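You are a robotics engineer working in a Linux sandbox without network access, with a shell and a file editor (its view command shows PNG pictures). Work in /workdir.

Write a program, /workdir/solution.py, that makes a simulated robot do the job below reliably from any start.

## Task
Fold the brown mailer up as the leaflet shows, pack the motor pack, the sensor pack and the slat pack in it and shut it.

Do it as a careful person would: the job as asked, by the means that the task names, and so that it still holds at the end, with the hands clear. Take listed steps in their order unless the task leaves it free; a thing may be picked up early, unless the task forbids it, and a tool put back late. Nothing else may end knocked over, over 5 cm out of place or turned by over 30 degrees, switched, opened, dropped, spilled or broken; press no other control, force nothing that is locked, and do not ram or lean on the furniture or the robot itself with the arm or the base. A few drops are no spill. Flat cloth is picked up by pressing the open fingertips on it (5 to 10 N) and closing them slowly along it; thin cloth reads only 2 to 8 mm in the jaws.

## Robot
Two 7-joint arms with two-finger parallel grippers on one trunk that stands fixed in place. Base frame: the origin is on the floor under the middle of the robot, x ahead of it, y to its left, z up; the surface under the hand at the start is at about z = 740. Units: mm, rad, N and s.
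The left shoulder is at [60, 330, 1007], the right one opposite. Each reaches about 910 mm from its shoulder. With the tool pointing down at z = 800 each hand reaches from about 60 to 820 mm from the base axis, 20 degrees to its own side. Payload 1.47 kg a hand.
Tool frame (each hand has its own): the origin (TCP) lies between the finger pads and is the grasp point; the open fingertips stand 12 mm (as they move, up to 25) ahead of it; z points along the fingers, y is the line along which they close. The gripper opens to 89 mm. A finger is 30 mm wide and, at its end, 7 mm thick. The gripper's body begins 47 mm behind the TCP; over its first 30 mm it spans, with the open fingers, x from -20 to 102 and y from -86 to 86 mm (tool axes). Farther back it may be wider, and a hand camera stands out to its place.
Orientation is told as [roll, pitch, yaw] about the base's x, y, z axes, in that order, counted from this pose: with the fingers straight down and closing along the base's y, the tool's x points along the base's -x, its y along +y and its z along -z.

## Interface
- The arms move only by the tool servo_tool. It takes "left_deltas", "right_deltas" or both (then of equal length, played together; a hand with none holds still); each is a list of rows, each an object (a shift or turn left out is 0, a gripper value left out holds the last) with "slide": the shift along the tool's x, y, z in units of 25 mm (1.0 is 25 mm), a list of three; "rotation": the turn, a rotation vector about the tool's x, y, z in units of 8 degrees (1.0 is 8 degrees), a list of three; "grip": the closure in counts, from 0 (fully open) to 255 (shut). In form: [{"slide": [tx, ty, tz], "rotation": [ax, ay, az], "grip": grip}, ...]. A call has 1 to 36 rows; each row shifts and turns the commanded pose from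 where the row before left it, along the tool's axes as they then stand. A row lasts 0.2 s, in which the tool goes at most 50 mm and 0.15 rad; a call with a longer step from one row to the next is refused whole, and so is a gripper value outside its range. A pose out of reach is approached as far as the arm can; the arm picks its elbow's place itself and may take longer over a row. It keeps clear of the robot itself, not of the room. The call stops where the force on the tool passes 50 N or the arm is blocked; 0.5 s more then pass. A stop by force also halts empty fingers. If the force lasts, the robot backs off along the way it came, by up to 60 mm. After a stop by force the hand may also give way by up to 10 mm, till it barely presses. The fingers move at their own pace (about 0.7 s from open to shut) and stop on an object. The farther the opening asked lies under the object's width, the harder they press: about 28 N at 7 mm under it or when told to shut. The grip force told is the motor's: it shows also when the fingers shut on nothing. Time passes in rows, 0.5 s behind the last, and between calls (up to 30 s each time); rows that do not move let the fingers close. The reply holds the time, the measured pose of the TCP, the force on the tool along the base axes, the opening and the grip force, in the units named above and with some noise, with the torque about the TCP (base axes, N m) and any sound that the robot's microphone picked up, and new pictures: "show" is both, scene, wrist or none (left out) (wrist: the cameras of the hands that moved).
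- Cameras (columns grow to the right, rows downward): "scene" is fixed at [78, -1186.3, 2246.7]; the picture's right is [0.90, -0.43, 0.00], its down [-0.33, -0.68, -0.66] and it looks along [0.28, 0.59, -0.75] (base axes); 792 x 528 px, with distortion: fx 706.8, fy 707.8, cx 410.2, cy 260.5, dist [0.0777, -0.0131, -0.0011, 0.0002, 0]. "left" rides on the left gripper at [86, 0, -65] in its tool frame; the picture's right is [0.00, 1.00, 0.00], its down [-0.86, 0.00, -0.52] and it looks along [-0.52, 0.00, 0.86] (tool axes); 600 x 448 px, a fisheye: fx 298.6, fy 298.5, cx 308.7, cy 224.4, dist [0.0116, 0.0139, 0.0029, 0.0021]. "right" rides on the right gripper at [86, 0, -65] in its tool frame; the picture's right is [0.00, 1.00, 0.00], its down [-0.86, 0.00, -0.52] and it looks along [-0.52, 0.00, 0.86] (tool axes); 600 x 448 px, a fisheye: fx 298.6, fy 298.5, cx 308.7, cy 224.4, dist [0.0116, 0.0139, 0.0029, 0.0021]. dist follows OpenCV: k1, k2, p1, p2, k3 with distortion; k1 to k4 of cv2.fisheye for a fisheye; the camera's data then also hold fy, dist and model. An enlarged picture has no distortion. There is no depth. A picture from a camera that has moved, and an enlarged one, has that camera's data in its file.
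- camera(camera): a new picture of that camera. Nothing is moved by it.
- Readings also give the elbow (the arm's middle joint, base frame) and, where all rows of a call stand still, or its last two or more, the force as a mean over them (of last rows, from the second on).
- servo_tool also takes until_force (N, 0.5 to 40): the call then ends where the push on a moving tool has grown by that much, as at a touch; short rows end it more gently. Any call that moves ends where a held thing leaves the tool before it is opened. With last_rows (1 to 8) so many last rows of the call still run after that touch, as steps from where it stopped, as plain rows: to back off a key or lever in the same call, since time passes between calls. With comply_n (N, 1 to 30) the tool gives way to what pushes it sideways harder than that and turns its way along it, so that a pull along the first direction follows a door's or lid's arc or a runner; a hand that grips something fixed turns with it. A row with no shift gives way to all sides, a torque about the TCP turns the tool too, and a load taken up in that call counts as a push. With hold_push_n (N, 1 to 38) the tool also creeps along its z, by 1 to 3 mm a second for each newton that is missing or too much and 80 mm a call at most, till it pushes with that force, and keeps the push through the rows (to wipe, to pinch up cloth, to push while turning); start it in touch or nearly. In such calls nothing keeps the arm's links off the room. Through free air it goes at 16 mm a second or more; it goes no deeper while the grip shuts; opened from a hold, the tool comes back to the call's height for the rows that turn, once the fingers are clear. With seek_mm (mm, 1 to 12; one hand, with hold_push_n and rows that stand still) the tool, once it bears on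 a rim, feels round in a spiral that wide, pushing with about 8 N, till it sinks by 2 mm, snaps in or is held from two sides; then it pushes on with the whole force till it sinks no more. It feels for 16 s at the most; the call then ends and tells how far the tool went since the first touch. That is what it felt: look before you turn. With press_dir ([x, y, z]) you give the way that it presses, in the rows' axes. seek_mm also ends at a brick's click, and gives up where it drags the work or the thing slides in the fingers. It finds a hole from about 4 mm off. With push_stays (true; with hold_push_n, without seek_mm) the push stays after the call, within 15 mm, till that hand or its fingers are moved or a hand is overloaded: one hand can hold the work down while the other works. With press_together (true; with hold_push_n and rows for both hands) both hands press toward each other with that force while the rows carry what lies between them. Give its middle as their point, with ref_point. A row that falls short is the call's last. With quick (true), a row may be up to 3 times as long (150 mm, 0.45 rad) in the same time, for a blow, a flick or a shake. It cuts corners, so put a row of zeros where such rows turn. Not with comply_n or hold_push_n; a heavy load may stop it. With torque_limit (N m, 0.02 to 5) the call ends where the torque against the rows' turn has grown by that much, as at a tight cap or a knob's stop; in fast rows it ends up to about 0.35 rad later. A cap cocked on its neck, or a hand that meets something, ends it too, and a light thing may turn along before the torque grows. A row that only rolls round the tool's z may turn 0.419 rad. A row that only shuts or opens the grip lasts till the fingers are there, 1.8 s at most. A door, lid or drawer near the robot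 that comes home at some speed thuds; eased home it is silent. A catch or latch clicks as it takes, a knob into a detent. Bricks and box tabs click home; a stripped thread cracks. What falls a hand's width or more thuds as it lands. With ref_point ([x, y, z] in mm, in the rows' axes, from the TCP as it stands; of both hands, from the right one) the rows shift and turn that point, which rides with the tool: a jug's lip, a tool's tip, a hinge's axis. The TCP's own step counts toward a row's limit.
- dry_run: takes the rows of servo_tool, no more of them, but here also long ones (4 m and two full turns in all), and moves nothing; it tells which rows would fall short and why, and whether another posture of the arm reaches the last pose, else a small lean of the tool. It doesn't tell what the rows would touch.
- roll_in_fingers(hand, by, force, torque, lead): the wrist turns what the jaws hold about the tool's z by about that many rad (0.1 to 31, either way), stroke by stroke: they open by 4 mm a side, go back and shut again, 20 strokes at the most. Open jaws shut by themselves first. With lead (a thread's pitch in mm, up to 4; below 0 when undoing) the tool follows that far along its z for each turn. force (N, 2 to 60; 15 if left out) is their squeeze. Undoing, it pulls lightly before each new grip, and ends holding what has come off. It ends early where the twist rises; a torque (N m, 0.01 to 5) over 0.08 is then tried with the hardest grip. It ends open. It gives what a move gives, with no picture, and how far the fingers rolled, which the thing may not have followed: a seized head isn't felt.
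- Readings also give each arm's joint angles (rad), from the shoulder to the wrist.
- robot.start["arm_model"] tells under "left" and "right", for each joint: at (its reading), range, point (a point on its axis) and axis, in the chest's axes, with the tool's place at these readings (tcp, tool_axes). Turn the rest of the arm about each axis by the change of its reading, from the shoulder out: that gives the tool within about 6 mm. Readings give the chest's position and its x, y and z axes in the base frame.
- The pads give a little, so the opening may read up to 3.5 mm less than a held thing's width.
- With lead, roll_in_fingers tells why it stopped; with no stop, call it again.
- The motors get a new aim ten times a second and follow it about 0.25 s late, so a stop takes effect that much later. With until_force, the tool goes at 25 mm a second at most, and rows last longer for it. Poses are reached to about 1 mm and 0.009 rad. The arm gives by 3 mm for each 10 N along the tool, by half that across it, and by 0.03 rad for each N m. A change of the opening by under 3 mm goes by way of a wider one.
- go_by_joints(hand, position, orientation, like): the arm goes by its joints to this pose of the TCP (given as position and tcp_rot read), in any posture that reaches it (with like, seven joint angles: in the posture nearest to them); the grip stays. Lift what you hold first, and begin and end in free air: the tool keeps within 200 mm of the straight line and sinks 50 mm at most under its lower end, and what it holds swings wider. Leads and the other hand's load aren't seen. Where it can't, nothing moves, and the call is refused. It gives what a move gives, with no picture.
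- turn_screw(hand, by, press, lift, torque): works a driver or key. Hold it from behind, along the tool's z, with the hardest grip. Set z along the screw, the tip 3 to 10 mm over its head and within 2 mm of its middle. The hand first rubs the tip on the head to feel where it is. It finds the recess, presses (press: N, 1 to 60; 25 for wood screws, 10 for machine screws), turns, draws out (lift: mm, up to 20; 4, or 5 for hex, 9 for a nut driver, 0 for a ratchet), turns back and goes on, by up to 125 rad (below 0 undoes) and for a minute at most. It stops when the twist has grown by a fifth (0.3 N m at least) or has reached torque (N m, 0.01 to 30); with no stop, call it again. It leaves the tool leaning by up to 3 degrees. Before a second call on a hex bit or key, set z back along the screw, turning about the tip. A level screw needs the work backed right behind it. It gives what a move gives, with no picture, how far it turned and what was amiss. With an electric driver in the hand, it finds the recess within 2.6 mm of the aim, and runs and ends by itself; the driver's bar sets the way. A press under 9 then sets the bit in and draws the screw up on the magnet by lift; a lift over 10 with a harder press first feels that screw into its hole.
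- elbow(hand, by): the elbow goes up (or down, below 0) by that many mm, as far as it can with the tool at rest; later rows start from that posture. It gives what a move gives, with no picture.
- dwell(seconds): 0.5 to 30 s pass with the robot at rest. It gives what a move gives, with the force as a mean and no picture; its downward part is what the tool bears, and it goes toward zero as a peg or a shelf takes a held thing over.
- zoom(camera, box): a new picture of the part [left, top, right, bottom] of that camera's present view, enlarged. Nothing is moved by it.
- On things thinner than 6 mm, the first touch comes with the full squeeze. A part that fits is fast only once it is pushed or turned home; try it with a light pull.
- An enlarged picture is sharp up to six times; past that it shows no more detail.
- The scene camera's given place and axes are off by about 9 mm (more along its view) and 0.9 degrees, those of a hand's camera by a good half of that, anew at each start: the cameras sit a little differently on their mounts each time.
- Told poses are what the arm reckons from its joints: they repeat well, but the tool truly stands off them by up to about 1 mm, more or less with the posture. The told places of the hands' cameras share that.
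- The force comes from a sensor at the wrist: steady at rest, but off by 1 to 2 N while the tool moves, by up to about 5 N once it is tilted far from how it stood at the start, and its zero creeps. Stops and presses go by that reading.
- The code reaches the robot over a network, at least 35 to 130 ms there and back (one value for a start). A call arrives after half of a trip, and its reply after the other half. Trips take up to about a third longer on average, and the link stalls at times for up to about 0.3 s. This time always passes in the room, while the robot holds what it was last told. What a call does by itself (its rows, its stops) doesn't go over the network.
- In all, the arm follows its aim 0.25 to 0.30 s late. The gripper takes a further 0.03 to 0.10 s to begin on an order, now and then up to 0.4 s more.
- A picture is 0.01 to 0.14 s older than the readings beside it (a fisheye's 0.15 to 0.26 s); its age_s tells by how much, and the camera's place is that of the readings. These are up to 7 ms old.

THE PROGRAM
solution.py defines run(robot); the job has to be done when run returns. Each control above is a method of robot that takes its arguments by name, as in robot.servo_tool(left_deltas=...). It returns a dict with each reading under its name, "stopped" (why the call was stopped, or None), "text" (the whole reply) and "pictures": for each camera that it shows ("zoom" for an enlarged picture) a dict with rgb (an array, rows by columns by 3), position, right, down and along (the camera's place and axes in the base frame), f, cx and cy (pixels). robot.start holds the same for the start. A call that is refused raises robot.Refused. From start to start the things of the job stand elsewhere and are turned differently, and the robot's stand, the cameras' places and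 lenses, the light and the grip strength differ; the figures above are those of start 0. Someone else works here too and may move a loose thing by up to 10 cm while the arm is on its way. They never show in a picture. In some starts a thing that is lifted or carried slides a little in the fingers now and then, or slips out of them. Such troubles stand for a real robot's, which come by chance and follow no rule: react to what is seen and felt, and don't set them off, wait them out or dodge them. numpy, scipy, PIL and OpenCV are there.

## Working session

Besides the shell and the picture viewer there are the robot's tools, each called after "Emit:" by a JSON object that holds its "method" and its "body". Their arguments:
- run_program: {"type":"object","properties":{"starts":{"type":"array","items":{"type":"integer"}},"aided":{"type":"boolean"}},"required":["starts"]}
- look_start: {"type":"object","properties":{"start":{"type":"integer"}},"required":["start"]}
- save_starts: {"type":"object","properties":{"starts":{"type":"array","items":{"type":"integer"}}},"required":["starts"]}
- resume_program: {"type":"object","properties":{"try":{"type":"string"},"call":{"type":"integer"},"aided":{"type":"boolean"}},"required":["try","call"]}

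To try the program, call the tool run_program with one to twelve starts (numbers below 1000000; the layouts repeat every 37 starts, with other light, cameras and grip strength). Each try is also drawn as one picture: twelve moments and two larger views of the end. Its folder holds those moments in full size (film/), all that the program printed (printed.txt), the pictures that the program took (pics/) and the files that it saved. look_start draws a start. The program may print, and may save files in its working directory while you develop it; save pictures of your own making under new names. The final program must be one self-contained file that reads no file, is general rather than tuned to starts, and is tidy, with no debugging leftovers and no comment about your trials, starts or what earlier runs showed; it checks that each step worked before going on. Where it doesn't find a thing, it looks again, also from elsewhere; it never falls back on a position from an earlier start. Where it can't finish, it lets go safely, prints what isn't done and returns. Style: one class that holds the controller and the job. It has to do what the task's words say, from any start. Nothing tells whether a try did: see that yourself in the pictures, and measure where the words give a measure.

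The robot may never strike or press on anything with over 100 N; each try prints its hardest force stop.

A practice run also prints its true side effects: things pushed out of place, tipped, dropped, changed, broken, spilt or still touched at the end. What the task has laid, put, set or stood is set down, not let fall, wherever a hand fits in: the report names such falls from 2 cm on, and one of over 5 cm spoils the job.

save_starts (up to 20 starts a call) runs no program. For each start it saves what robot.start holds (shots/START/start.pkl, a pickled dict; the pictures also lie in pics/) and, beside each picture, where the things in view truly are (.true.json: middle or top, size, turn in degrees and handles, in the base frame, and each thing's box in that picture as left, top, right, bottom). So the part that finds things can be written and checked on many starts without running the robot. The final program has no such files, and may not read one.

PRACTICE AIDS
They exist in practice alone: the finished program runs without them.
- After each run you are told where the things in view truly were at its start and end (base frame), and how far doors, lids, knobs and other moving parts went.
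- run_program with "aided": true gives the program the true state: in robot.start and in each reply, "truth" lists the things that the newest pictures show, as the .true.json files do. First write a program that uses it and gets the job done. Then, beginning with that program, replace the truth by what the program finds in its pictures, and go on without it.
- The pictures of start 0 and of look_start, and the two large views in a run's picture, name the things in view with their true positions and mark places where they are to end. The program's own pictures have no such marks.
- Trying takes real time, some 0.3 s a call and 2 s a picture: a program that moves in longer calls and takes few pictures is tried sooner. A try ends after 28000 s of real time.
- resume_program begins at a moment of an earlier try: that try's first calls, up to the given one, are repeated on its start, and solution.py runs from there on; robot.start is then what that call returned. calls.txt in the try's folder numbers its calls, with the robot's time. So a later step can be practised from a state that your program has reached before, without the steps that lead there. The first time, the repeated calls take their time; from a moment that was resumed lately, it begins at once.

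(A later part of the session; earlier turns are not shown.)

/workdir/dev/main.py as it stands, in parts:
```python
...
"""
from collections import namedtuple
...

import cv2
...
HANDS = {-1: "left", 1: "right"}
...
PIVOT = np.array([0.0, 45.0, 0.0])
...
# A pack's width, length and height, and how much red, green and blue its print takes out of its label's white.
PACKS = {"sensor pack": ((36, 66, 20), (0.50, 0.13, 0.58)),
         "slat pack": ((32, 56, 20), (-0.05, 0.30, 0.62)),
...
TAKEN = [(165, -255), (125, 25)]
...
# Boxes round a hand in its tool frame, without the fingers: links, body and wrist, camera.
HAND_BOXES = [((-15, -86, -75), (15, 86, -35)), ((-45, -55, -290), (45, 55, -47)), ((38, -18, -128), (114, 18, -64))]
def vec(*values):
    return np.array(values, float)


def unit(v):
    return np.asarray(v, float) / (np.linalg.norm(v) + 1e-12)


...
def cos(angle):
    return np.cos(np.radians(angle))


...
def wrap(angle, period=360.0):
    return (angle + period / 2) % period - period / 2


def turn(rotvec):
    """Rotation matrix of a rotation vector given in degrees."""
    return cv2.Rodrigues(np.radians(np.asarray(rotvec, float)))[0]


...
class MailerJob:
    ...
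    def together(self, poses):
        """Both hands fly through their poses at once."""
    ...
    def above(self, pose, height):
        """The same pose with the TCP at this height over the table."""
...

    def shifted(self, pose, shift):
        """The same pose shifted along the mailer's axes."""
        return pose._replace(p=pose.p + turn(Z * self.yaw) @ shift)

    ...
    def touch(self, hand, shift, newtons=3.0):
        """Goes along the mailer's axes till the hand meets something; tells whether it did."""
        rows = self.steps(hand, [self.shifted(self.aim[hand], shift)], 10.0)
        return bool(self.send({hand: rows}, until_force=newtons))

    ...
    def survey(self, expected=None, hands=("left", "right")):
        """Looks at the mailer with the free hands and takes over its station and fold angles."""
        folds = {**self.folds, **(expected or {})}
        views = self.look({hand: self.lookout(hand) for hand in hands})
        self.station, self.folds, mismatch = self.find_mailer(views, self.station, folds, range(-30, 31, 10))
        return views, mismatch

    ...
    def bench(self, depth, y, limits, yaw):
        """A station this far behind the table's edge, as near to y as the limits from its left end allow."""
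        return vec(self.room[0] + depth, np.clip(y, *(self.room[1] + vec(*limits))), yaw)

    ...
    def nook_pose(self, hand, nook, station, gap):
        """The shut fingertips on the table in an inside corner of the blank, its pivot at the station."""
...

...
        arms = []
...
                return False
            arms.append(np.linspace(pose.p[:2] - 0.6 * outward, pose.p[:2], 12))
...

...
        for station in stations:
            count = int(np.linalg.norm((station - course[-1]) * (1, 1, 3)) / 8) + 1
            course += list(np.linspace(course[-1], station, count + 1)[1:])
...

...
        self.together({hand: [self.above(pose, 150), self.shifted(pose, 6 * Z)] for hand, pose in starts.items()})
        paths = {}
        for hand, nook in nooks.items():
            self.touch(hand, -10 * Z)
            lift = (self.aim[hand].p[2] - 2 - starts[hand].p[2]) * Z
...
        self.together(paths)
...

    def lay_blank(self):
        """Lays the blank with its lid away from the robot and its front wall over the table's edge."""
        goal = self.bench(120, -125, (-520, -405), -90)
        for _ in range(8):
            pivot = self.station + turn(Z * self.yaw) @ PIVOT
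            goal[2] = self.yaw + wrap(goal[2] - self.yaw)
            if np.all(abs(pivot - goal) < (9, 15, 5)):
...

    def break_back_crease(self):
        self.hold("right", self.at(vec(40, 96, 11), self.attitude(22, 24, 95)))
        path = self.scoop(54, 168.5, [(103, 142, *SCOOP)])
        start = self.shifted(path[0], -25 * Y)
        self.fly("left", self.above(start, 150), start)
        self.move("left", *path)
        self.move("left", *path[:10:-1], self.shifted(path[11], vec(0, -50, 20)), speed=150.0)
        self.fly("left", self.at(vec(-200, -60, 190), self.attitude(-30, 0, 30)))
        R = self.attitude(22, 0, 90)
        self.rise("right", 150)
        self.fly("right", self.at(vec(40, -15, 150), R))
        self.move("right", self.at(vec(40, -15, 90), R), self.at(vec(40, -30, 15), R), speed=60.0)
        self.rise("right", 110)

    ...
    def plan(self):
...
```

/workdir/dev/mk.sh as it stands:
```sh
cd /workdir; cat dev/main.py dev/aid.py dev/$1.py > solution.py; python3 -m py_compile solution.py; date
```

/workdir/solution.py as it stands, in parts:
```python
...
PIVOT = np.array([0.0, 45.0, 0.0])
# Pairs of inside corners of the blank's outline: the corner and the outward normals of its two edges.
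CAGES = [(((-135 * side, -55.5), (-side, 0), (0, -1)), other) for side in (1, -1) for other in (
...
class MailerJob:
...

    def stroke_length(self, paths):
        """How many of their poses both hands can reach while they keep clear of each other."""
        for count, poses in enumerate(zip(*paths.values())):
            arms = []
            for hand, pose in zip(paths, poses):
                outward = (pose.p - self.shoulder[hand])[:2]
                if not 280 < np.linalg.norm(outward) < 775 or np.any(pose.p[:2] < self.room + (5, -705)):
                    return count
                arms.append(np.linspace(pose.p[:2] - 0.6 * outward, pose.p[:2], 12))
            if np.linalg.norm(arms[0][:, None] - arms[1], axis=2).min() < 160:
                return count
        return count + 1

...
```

```bash
cd /workdir && python3 - <<'E'
s=open('dev/main.py').read()
def cut(a,b,new):
    global s
    i=s.index(a); k=s.index(b,i) if b else len(s)
    s=s[:i]+new+s[k:]
cut("# Pairs of inside corners","\n# A pack's width",'''# Inside corners of the blank's outline, right then left: the corner and the outward normals of its two edges.
NOOKS = [((x * side, y), (side, 0), (across * side, along)) for side in (1, -1)
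         for x, y, across, along in ((135, -55.5, 0, -1), (135, 55.5, 0, 1), (72.5, 214.4, 0.324, 0.946))]
# Pairs of those corners between which two fingertips hold the blank.
CAGES = [(0, 4), (0, 5), (3, 1), (3, 2), (4, 0), (5, 0), (1, 3), (2, 3)]''')
cut("    def stroke_length(","    def break_back_crease(",'''    def within_bounds(self, poses):
        """Whether these poses are in reach, on the free part of the table and clear of each other's arms."""
        arms = []
        for hand, pose in poses.items():
            outward, spot = (pose.p - self.shoulder[hand])[:2], pose.p[:2] - self.room
            if not 280 < np.linalg.norm(outward) < 785 or np.any(spot < (5, BASKET + 35)) or np.all(spot + 15 > TAKEN[0]):
                return False
            arms.append(np.linspace(pose.p[:2] - 0.6 * outward, pose.p[:2], 12))
        return len(arms) == 1 or np.linalg.norm(arms[0][:, None] - arms[1], axis=2).min() > 150

    def course(self, nooks, stations):
        """The pivot's way through the stations, as far as the hands can go in these corners."""
        course = [self.station + turn(Z * self.yaw) @ PIVOT]
        for station in stations:
            count = int(np.linalg.norm((station - course[-1]) * (1, 1, 3)) / 8) + 1
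            course += list(np.linspace(course[-1], station, count + 1)[1:])
        return list(takewhile(lambda station: self.within_bounds(
            {hand: self.nook_pose(hand, nook, station, 2.5) for hand, nook in nooks.items()}), course))

    def steer(self, nooks, course):
        """Slides the blank along the course with the fingertips that stand on the table in these corners."""
        starts = {hand: self.nook_pose(hand, nook, course[0], 10.0) for hand, nook in nooks.items()}
        self.together({hand: [self.above(pose, 150), self.shifted(pose, 6 * Z)] for hand, pose in starts.items()})
        paths = {}
        for hand, nook in nooks.items():
            self.touch(hand, -10 * Z)
            lift = (self.aim[hand].p[2] - 2 - starts[hand].p[2]) * Z
            stops = ([(course[0], gap) for gap in (10, 10, 8, 6, 4)] + [(station, 2.5) for station in course]
                     + [(course[-1], 2.5), (course[-1], 7.0)])
            paths[hand] = [self.shifted(self.nook_pose(hand, nook, *stop), lift) for stop in stops]
            paths[hand].append(self.above(paths[hand][-1], 150))
        self.together(paths)
        self.station = course[-1] - turn(Z * course[-1][2]) @ PIVOT

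    def lay_blank(self):
        """Lays the blank with its lid away from the robot and its front wall over the table's edge."""
        goal = self.bench(120, -125, (-520, -405), -90)
        for _ in range(8):
            pivot = self.station + turn(Z * self.yaw) @ PIVOT
            goal[2] = self.yaw + wrap(goal[2] - self.yaw)
            if np.all(abs(pivot - goal) < (9, 15, 5)):
                return
            spin = [vec(*(self.room + (188, -505 + 35 * max(0, -cos(yaw)) ** 2)), yaw)
                    for yaw in np.linspace(self.yaw, goal[2], int(abs(goal[2] - self.yaw) / 20) * 2)]
            cages = [{"left": NOOKS[a], "right": NOOKS[b]} for a, b in CAGES]
            cages.sort(key=lambda cage: turn(Z * self.yaw)[1, :2] @ np.subtract(cage["right"][0], cage["left"][0]))
            nooks, course = max([(cage, self.course(cage, spin + [goal])) for cage in cages], key=lambda plan: len(plan[1]))
            if len(course) < 3:
                shoves = [({hand: nook}, [pivot + turn(Z * self.yaw) @ unit(PIVOT - (*nook[0], 0)) * 40])
                          for hand in HANDS.values() for nook in NOOKS]
                plans = [(nooks, self.course(nooks, way)) for nooks, way in shoves]
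                nooks, course = min([plan for plan in plans if len(plan[1]) > 2],
                                    key=lambda plan: np.linalg.norm(plan[1][-1] - goal))
            self.steer(nooks, course)
            self.survey()
        raise RuntimeError("the blank does not come to lie at the table's edge")

''')
s=s.replace("from collections import namedtuple\n","from collections import namedtuple\nfrom itertools import takewhile\n")
s=s.replace("# Boxes round a hand","BASKET = -765.0\n# Boxes round a hand")
open('dev/main.py','w').write(s)
E
cd dev; python3 c2.py
```

```text
True [array([ 580., -196.,  199.]), array([ 486., -176.,  270.])] {'basket': (1, 'right', array([  99., -729.]))}
True [array([ 545., -285., -150.]), array([ 436., -226.,  -90.])] {}
[  50 -100  590 -276 -170] False 8 [ 551. -208. -163.] {'shirt': (-4, 'left', array([ 269., -267.]))}
[  50    0  566 -112 -154] False 8 [ 449.  -41. -154.] {}
[  50    0  575 -145  -74] True 1 [ 482. -125.  -90.] {'shirt': (-8, 'left', array([ 355., -273.]))}
[  50 -100  616 -297  164] False 8 [ 551. -208.  197.] {'basket': (-5, 'right', array([ 229., -734.])), 'shirt': (-4, 'left', array([ 268., -267.]))}
[   0 -100  594 -214 -161] True 1 [ 436. -226.  -90.] {'shirt': (-8, 'left', array([ 352., -272.]))}
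[   0 -100  626 -300  149] True 2 [ 436. -226.  270.] {'basket': (-6, 'right', array([ 225., -734.]))}
```

```bash
cd /workdir; wc -l dev/*.py; cat dev/mk.sh dev/last.sh dev/end.sh; cat dev/t1.py; sed -n 1,420p dev/main.py
```

```text
    93 dev/aid.py
    10 dev/c1.py
    28 dev/c2.py
    20 dev/cam.py
    63 dev/check.py
    18 dev/e1.py
    26 dev/e2.py
    51 dev/e3.py
   114 dev/lib.py
  1038 dev/main.py
   634 dev/main_v1.py
    59 dev/mock.py
    31 dev/s1.py
    11 dev/s2.py
    14 dev/s3.py
     2 dev/t1.py
    10 dev/t2.py
  2222 total
cd /workdir; cat dev/main.py dev/aid.py dev/$1.py > solution.py; python3 -m py_compile solution.py; date
cd /workdir; n=$(ls runs | tail -1 | cut -d_ -f1); for d in runs/${n}_*; do echo $d; cut -c1-${1:-330} $d/log.txt; done; date
cd /workdir; d=$(ls -d runs/*${1} | tail -1); python3 -c "
from PIL import Image
i=Image.open('$d/film.png'); i.crop((0,600,1280,1000)).save('pics/a.png')"
def run(robot):
    Aid(robot).go(None,'lay')
"""Folds the brown mailer, packs the three packs in it and shuts it.

The mailer's frame has its origin on the table under the middle of the mailer's
floor, x towards its right wall, y towards its lid and z up. Lengths are in mm,
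angles in degrees unless a name says otherwise.
"""
from collections import namedtuple
from itertools import takewhile

import cv2
import numpy as np
from scipy.ndimage import map_coordinates
from scipy.optimize import least_squares
from scipy.spatial.transform import Rotation

Pose = namedtuple("Pose", "p R opening")
View = namedtuple("View", "hand picture clear card")
Panel = namedtuple("Panel", "parent hinge axis outline")
X, Y, Z = np.eye(3)
HANDS = {-1: "left", 1: "right"}
TOOL_DOWN = np.diag([-1.0, 1.0, -1.0])
TABLE = 740.0
OPEN = 88.8
HALF_CARD = 1.4
HALF_FINGER = 15.5
SCOOP = (-15.0, -40.0, 84.5)
PIVOT = np.array([0.0, 45.0, 0.0])
# Inside corners of the blank's outline, right then left: the corner and the outward normals of its two edges.
NOOKS = [((x * side, y), (side, 0), (across * side, along)) for side in (1, -1)
         for x, y, across, along in ((135, -55.5, 0, -1), (135, 55.5, 0, 1), (72.5, 214.4, 0.324, 0.946))]
# Pairs of those corners between which two fingertips hold the blank.
CAGES = [(0, 4), (0, 5), (3, 1), (3, 2), (4, 0), (5, 0), (1, 3), (2, 3)]
# A pack's width, length and height, and how much red, green and blue its print takes out of its label's white.
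PACKS = {"sensor pack": ((36, 66, 20), (0.50, 0.13, 0.58)),
         "slat pack": ((32, 56, 20), (-0.05, 0.30, 0.62)),
         "motor pack": ((42, 72, 26), (0.60, 0.42, 0.08))}
PACK_LEAN = 11.0
# Where the packs wait, from the grey table's near left corner.
PARKING = {"motor pack": (80, -50), "sensor pack": (40, 55), "slat pack": (40, 145)}
# Behind and left of these points, from the same corner, lie the folded shirts and the other table's work.
TAKEN = [(165, -255), (125, 25)]
BASKET = -765.0
# Boxes round a hand in its tool frame, without the fingers: links, body and wrist, camera.
HAND_BOXES = [((-15, -86, -75), (15, 86, -35)), ((-45, -55, -290), (45, 55, -47)), ((38, -18, -128), (114, 18, -64))]


def vec(*values):
    return np.array(values, float)


def unit(v):
    return np.asarray(v, float) / (np.linalg.norm(v) + 1e-12)


def sin(angle):
    return np.sin(np.radians(angle))


def cos(angle):
    return np.cos(np.radians(angle))


def heading(v):
    return np.degrees(np.arctan2(v[1], v[0]))


def wrap(angle, period=360.0):
    return (angle + period / 2) % period - period / 2


def turn(rotvec):
    """Rotation matrix of a rotation vector given in degrees."""
    return cv2.Rodrigues(np.radians(np.asarray(rotvec, float)))[0]


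def turn_of(R):
    return np.degrees(Rotation.from_matrix(R).as_rotvec())


def tip_ahead(opening):
    """How far the fingertips stand ahead of the TCP at this opening."""
    return np.sqrt(54.7 ** 2 - (opening / 2 - 9.4) ** 2) - 29.5


def blend(keys, step):
    """Rows of numbers between the key rows, about `step` apart in the first column."""
    keys = np.array(keys, float)
    rows = [keys[0]]
    for a, b in zip(keys, keys[1:]):
        count = max(1, int(np.ceil(abs(b[0] - a[0]) / step)))
        rows += list(np.linspace(a, b, count + 1)[1:])
    return rows


def make_panels():
    """The blank's panels, parents first; those of the left and right side are named (name, -1) and (name, 1)."""
    middle = {
        "floor": (None, 0, [(88.3, -54), (88.3, 54)]),
        "front wall": ("floor", -54, [(85.8, -54), (85.8, -114.5), (10.5, -114.5), (7.4, -107), (1, -104)]),
        "back wall": ("floor", 54, [(85.8, 54), (85.8, 115.2)]),
        "lid": ("back wall", 115.2, [(78, 115.2), (78, 213), (72.5, 219.4)]),
        "flap": ("lid", 219.4, [(72.5, 219.4), (72.5, 258), (67, 269.5), (56, 275)])}
    ear = [(85, 56.5), (135, 56.5), (135, 97), (111, 111), (85, 112)]
    sided = {
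        "front ear": ("front wall", 85, [(x, -y) for x, y in ear]),
        "back ear": ("back wall", 85, ear),
        "wing": ("lid", 77.2, [(77, 117), (92, 121), (104, 128), (118, 143), (129, 162), (129, 195), (77, 212.5)]),
        "outer wall": ("floor", 88.3, [(88.3, -55.5), (149.3, -55.5), (149.3, 55.5), (88.3, 55.5)]),
        "wall top": ("outer wall", 149.3, [(149.3, -51.5), (156, -51.5), (156, 51.5), (149.3, 51.5)]),
        "inner wall": ("wall top", 156, [(156, -51.5), (216.5, -48.5), (216.5, 48.5), (156, 51.5)])}

    def both_faces(corners):
        line = np.vstack([np.linspace(a, b, int(np.hypot(*np.subtract(b, a)) / 7) + 1, endpoint=False)
                          for a, b in zip(corners, corners[1:] + corners[:1])])
        return np.array([np.c_[line, np.full(len(line), z)] for z in (0, 2 * HALF_CARD)])

    panels = {name: Panel(parent, vec(0, y, HALF_CARD), np.sign(y) * X,
                          both_faces(half + [(-a, b) for a, b in half[::-1]]))
              for name, (parent, y, half) in middle.items()}
    for side in HANDS:
        for name, (parent, x, corners) in sided.items():
            panels[name, side] = Panel(parent if parent in middle else (parent, side), vec(side * x, 0, HALF_CARD),
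                                       -side * Y, both_faces(corners) * (side, 1, 1))
    return panels


PANELS = make_panels()


def mailer_outlines(station, folds):
    """The outlines of both faces of all panels in the base frame; a station is x, y and yaw."""
    frames, outlines = {None: (turn(Z * station[2]), vec(station[0], station[1], TABLE))}, []
    for name, panel in PANELS.items():
        R, p = frames[panel.parent]
        bent = R @ turn(panel.axis * folds.get(name, 0.0))
        frames[name] = bent, p + (R - bent) @ panel.hinge
        outlines += list(panel.outline @ bent.T + frames[name][1])
    return outlines


def project(picture, mount, points):
    """Pixels of a hand camera for these points; `mount` is the shift and turn by which the camera sits off."""
    axes = np.array([picture["right"], picture["down"], picture["along"]]).T
    q = ((points - picture["position"]) @ axes - mount[:3]) @ turn(mount[3:])
    radius = np.hypot(q[..., 0], q[..., 1]) + 1e-9
    angle = np.arctan2(radius, q[..., 2])
    scale = angle * np.polyval([*picture["dist"][::-1], 1], np.minimum(angle, 1.4) ** 2) / radius
    return q[..., :2] * scale[..., None] * (picture["f"], picture["fy"]) + (picture["cx"], picture["cy"])


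def card_mask(rgb, clear):
    """The largest patch of brown card in a picture."""
    smooth = cv2.GaussianBlur(rgb.astype(np.float32), (0, 0), 1.0) + 4
    warm, red = np.log(smooth[..., 0] / smooth[..., 2]), np.log(smooth[..., 0] / smooth[..., 1])
    lit = clear & (smooth[..., 0] > 25)
    grey = lit & (np.abs(warm + 0.05) < 0.25)
    warm, red = warm - np.median(warm[grey]), red - np.median(red[grey])
    brown = lit & (warm > 0.2) & (red > 0.12 * warm) & (red < 0.62 * warm)
    if not brown.any():
        return brown
    card = (brown & (warm > 0.5 * np.median(warm[brown]))).astype(np.uint8)
    card = cv2.morphologyEx(cv2.medianBlur(card, 3), cv2.MORPH_CLOSE, np.ones((5, 5), np.uint8))
    _, labels, stats, _ = cv2.connectedComponentsWithStats(card)
    areas = np.r_[0, stats[1:, cv2.CC_STAT_AREA]]
    return (areas > 0.15 * areas.max())[labels]


def pack_match(image, step, name):
    """How well the top of this pack, lengthwise down the image, matches round each pixel of a view from above."""
    (width, length, _), ink = PACKS[name]

    def colour(x, y, *size):
        mean = cv2.blur(image, [int(extent / step) | 1 for extent in size])
        return np.roll(mean, (-round(y / step), -round(x / step)), (0, 1))

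    def step_between(a, b):
        return np.linalg.norm((a - b) / label, axis=2)

    label = np.maximum(colour(0, 0, 0.86 * width, 0.42 * length), 40)
    inks, edges = [], []
    for end in (-1, 1):
        y, size = 0.37 * end * length, 0.22 * length
        printed = colour(0, y, 0.9 * width, size)
        taken = 1 - printed / label
        amount = taken @ unit(ink)
        beside = [step_between(printed, colour(side * (width / 2 + 4), y, 5, size)) for side in (-1, 1)]
        inks += [amount - 2 * np.linalg.norm(taken - amount[..., None] * unit(ink), axis=2), 1.5 * np.maximum(*beside)]
        edges += [step_between(*[colour(0, end * (length / 2 + d), width, 3) for d in (-2, 2)]),
                  step_between(*[colour(end * (width / 2 + d), 0, 3, length) for d in (-2, 2)])]
    seen = cv2.erode(np.uint8(image[..., 0] + image[..., 2] > 0), np.ones((int(length / step), int(width / step) + 6), np.uint8))
    return seen * np.min(inks, axis=0) * np.mean(np.sqrt(edges), axis=0) ** 2


class MailerJob:
    def __init__(self, robot):
        self.robot = robot
        self.reply = robot.start
        self.shoulder = {"left": vec(60, 330, 1007), "right": vec(60, -330, 1007)}
        self.aim = {hand: self.measured(hand) for hand in HANDS.values()}
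        self.room = None
        self.folds = {}
        self.mount = {hand: np.zeros(6) for hand in HANDS.values()}
        self.station = None

    @property
    def origin(self):
        return vec(*self.station[:2], TABLE)

    @property
    def yaw(self):
        return self.station[2]

    # ---- readings and motion ----

    def measured(self, hand):
        R = Rotation.from_euler("xyz", self.reply[hand + "_tcp_rot"]).as_matrix() @ TOOL_DOWN
        return Pose(vec(*self.reply[hand + "_position"]), R, self.reply[hand + "_opening"])

    def force(self, hand):
        return vec(*self.reply[hand + "_ft_force"])

    def resync(self, hand):
        self.aim[hand] = self.measured(hand)._replace(opening=self.aim[hand].opening)

    def send(self, paths, **options):
        """One servo call: each hand goes through its poses, one pose a row."""
        rows = {}
        for hand, path in paths.items():
            rows[hand + "_deltas"] = [
                {"slide": (a.R.T @ (b.p - a.p) / 25).tolist(),
                 "rotation": (turn_of(a.R.T @ b.R) / 8).tolist(),
                 "grip": int(np.clip(round(255 * (1 - b.opening / OPEN)), 0, 255))}
                for a, b in zip([self.aim[hand]] + path, path)]
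            self.aim[hand] = path[-1]
        self.reply = self.robot.servo_tool(**rows, **options)
        trouble = self.reply["stopped"] or ("out of reach" in self.reply["text"] and "out of reach")
        if trouble or options:
            for hand in paths:
                self.resync(hand)
        return trouble

    def wrist_angles(self, hand, pose):
        """The tool's lean (a rotation vector) and the heading of its camera.

        The heading is counted so that it never passes the arm's own shoulder,
        where the last joint has its stop.
        """
        axis = np.cross(-Z, pose.R[:, 2])
        lean = unit(axis) * np.degrees(np.arctan2(np.linalg.norm(axis), -pose.R[2, 2]))
        outward = heading(pose.p - 200 * pose.R[:, 2] - self.shoulder[hand])
        return np.r_[lean, outward + wrap(heading(turn(-lean) @ pose.R[:, 0]) - outward)]

    def steps(self, hand, poses, speed, free=False):
        """Rows from the present aim through the poses; `free` unwinds the wrist on the way."""
        rows = []
        for a, b in zip([self.aim[hand]] + poses, poses):
            start, end = self.wrist_angles(hand, a), self.wrist_angles(hand, b)
            if not free:
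                end[3] = start[3] + wrap(end[3] - start[3])
            swing = np.linalg.norm(end[:3] - start[:3]) + abs(end[3] - start[3])
            count = int(np.ceil(max(np.linalg.norm(b.p - a.p) / (0.2 * speed), swing / 8.3, 1)))
            for t in np.arange(1, count + 1) / count:
                w = start + t * (end - start)
                R = turn(w[:3]) @ turn(Z * (w[3] + 180)) @ TOOL_DOWN
                rows.append(Pose(a.p + t * (b.p - a.p), R, a.opening + t * (b.opening - a.opening)))
        return rows

    def move(self, hand, *poses, speed=120.0, free=False):
        """Goes through the poses; a stop that only tells of a lost touch is passed over."""
        rows = self.steps(hand, list(poses), speed, free)
        while rows:
            batch, rows = rows[:36], rows[36:]
            trouble = self.send({hand: batch})
            if trouble and "left the tool" in trouble:
                here = self.aim[hand]
                gaps = [np.linalg.norm(r.p - here.p) + np.linalg.norm(turn_of(r.R.T @ here.R)) for r in batch]
                rest = batch[min(int(np.argmin(gaps)) + 1, len(batch) - 1):]
                rows = self.steps(hand, rest + rows, 240.0)
            elif trouble:
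                raise RuntimeError(f"the {hand} hand was stopped: {trouble}")

    def fly(self, hand, *poses):
        self.move(hand, *poses, speed=230.0, free=True)
        self.resync(hand)

    def together(self, poses):
        """Both hands fly through their poses at once."""
        rows = {hand: self.steps(hand, path, 230.0, free=True) for hand, path in poses.items()}
        count = max(map(len, rows.values()))
        rows = {hand: path + path[-1:] * (count - len(path)) for hand, path in rows.items()}
        for first in range(0, count, 36):
            trouble = self.send({hand: path[first:first + 36] for hand, path in rows.items()})
            if trouble:
                raise RuntimeError(f"the hands were stopped: {trouble}")
        for hand in poses:
            self.resync(hand)

    def above(self, pose, height):
        """The same pose with the TCP at this height over the table."""
        return pose._replace(p=vec(pose.p[0], pose.p[1], TABLE + height))

    def shifted(self, pose, shift):
        """The same pose shifted along the mailer's axes."""
        return pose._replace(p=pose.p + turn(Z * self.yaw) @ shift)

    def wait(self, seconds):
        self.reply = self.robot.dwell(seconds=seconds)

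    def grip(self, hand, opening):
        self.send({hand: [self.aim[hand]._replace(opening=opening)]})
        return self.measured(hand).opening

    def touch(self, hand, shift, newtons=3.0):
        """Goes along the mailer's axes till the hand meets something; tells whether it did."""
        rows = self.steps(hand, [self.shifted(self.aim[hand], shift)], 10.0)
        return bool(self.send({hand: rows}, until_force=newtons))

    def press(self, hand, newtons, rows):
        """Presses straight down through the rows and goes on pressing afterwards."""
        self.send({hand: rows}, hold_push_n=newtons, press_dir=(-self.aim[hand].R[2]).tolist(), push_stays=True)

    # ---- seeing ----

    def pixels(self, view, points):
        return project(view.picture, self.mount[view.hand], points)

    def view(self, hand, picture=None):
        """A picture of this hand's camera, with the pixels that no hand hides and those that show card."""
        picture = picture or self.robot.camera(camera=hand)["pictures"][hand]
        clear = np.zeros(picture["rgb"].shape[:2], np.uint8)
        cv2.circle(clear, (int(picture["cx"]), int(picture["cy"])), int(picture["f"]), 1, -1)
        clear = cv2.erode(clear, np.ones((7, 7), np.uint8), borderValue=0)
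        lattice = np.array(list(np.ndindex(3, 3, 3))) / 2
        for other in HANDS.values():
            pose = self.measured(other)
            half, tip = pose.opening / 2, tip_ahead(pose.opening)
            boxes = [box for side in (-1, 1) for box in (((-17, side * (half - 2), -35), (19, side * (half + 16), tip + 3)),
                                                         ((-15, side * half, -50), (17, side * (half + 32), tip - 38)))]
            for low, high in boxes + (HAND_BOXES if other != hand else [((-20, -86, -60), (30, 86, -42))]):
                corners = pose.p + (low + lattice * np.subtract(high, low)) @ pose.R.T
                corners = corners[(corners - picture["position"]) @ picture["along"] > 0]
                if len(corners):
                    hull = cv2.convexHull(project(picture, self.mount[hand], corners).astype(np.int32))
                    cv2.fillConvexPoly(clear, hull, 0)
        return View(hand, picture, clear > 0, card_mask(picture["rgb"], clear > 0))

    def silhouette(self, view, outlines):
        shape = np.zeros(view.card.shape, np.uint8)
        pixels = np.round(16 * self.pixels(view, np.vstack(outlines))).astype(np.int32)
        for polygon in np.split(pixels, np.cumsum([len(outline) for outline in outlines[:-1]])):
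            cv2.fillPoly(shape, [polygon], 1, shift=4)
        return shape > 0

    def mismatch(self, views, station, folds):
        """The share of the mailer's picture in which model and views disagree."""
        outlines = mailer_outlines(station, folds)
        shapes = [self.silhouette(view, outlines) & view.clear for view in views]
        return (sum(np.sum(shape ^ view.card) + 200 for shape, view in zip(shapes, views))
                / sum(np.sum(shape | view.card) + 200 for shape, view in zip(shapes, views)))

    def centred(self, views, station, folds):
        """The station shifted till the middle of the model's silhouette lies on that of the card."""
        for _ in range(3):
            outlines, slopes, gaps = mailer_outlines(station, folds), [0.01 * np.eye(2)], [np.zeros(2)]
            middle = np.vstack(outlines).mean(axis=0)
            for view in views:
                shapes = view.card, self.silhouette(view, outlines) & view.clear
                card, model = [vec(m["m10"], m["m01"], m["m00"] + 1) for m in map(cv2.moments, np.uint8(shapes))]
                weight = min(card[2], model[2]) / 1e4
                slopes.append(weight * (self.pixels(view, middle + np.array([X, Y])) - self.pixels(view, middle)).T)
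                gaps.append(weight * (card[:2] / card[2] - model[:2] / model[2]))
            station = station + np.r_[np.linalg.lstsq(np.vstack(slopes), np.hstack(gaps), rcond=None)[0], 0]
        return station

    def fit(self, views, station, folds, calibrate=False):
        """Station and fold angles, or station and camera mounts, for which the model's rim lies on the card's."""
        names, hands = list(folds), list(self.mount) if calibrate else []
        first = values = np.hstack([station, [folds[name] for name in names], *[self.mount[hand] for hand in hands], 0])
        spread = np.hstack([[100] * 3, [2] * len(names), [8, 8, 8, 0.8, 0.8, 0.8] * len(hands), 0.2])
        depths = [sum(sign * np.maximum(cv2.distanceTransform(np.uint8(area), cv2.DIST_L2, 5) - 0.5, 0)
                      for sign, area in ((1, view.card), (-1, ~view.card))) for view in views]

        def model(values):
            self.mount.update(zip(hands, values[3 + len(names):-1].reshape(-1, 6)))
            return mailer_outlines(values[:3], dict(zip(names, values[3:])))

        def rim(view, outlines):
            inner = cv2.erode(np.uint8(self.silhouette(view, outlines)), np.ones((3, 3), np.uint8))
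            usable = cv2.erode(np.uint8(view.clear), np.ones((7, 7), np.uint8)) > inner
            return map_coordinates(np.uint8(usable), self.pixels(view, np.vstack(outlines)).T[::-1], order=0) > 0

        def errors(values):
            points = np.vstack(model(values))
            return np.hstack([map_coordinates(depth, self.pixels(view, points[chosen]).T[::-1], float, 1, "nearest")
                              - values[-1] for view, depth, chosen in zip(views, depths, rims)] + [(values - first) / spread])

        for tolerance in (5.0, 2.0, 1.0):
            rims = [rim(view, model(values)) for view in views]
            values = least_squares(errors, values, loss="cauchy", f_scale=tolerance, max_nfev=15).x
        model(values)
        return values[:3], dict(zip(names, values[3:]))

    def find_mailer(self, views, guess, folds, turns):
        """Station, fold angles and mismatch of the mailer, sought at these turns from a guessed station."""
        stations = [guess] + [self.centred(views, guess + angle * Z, folds) for angle in turns]
        station = min(stations, key=lambda station: self.mismatch(views, station, folds))
        station, folds = self.fit(views, station, folds)
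        return station, folds, self.mismatch(views, station, folds)

    def from_above(self, view, station, reach, step, height):
        """The view laid on a level plane round a station, and each pixel's x and y."""
        line = np.arange(-reach, reach + step, step)
        grid = np.dstack(np.meshgrid(line, line)) @ turn(Z * station[2])[:2, :2].T + station[:2]
        pixels = self.pixels(view, np.dstack([grid, np.full(grid.shape[:2], TABLE + height)])).astype(np.float32)
        return cv2.remap(np.float32(view.picture["rgb"] * view.clear[..., None]), pixels, None, cv2.INTER_LINEAR), grid

    def find_pack(self, view, name, middle, reach):
        """The match, x, y and yaw of the likeliest place of a pack round a point, off the other table's work."""
        best = vec(0, middle[0], middle[1], 0)
        for reach, step, turns in ((reach + 45, 3.0, range(0, 180, 15)), (56, 1.0, range(-12, 13, 2))):
```

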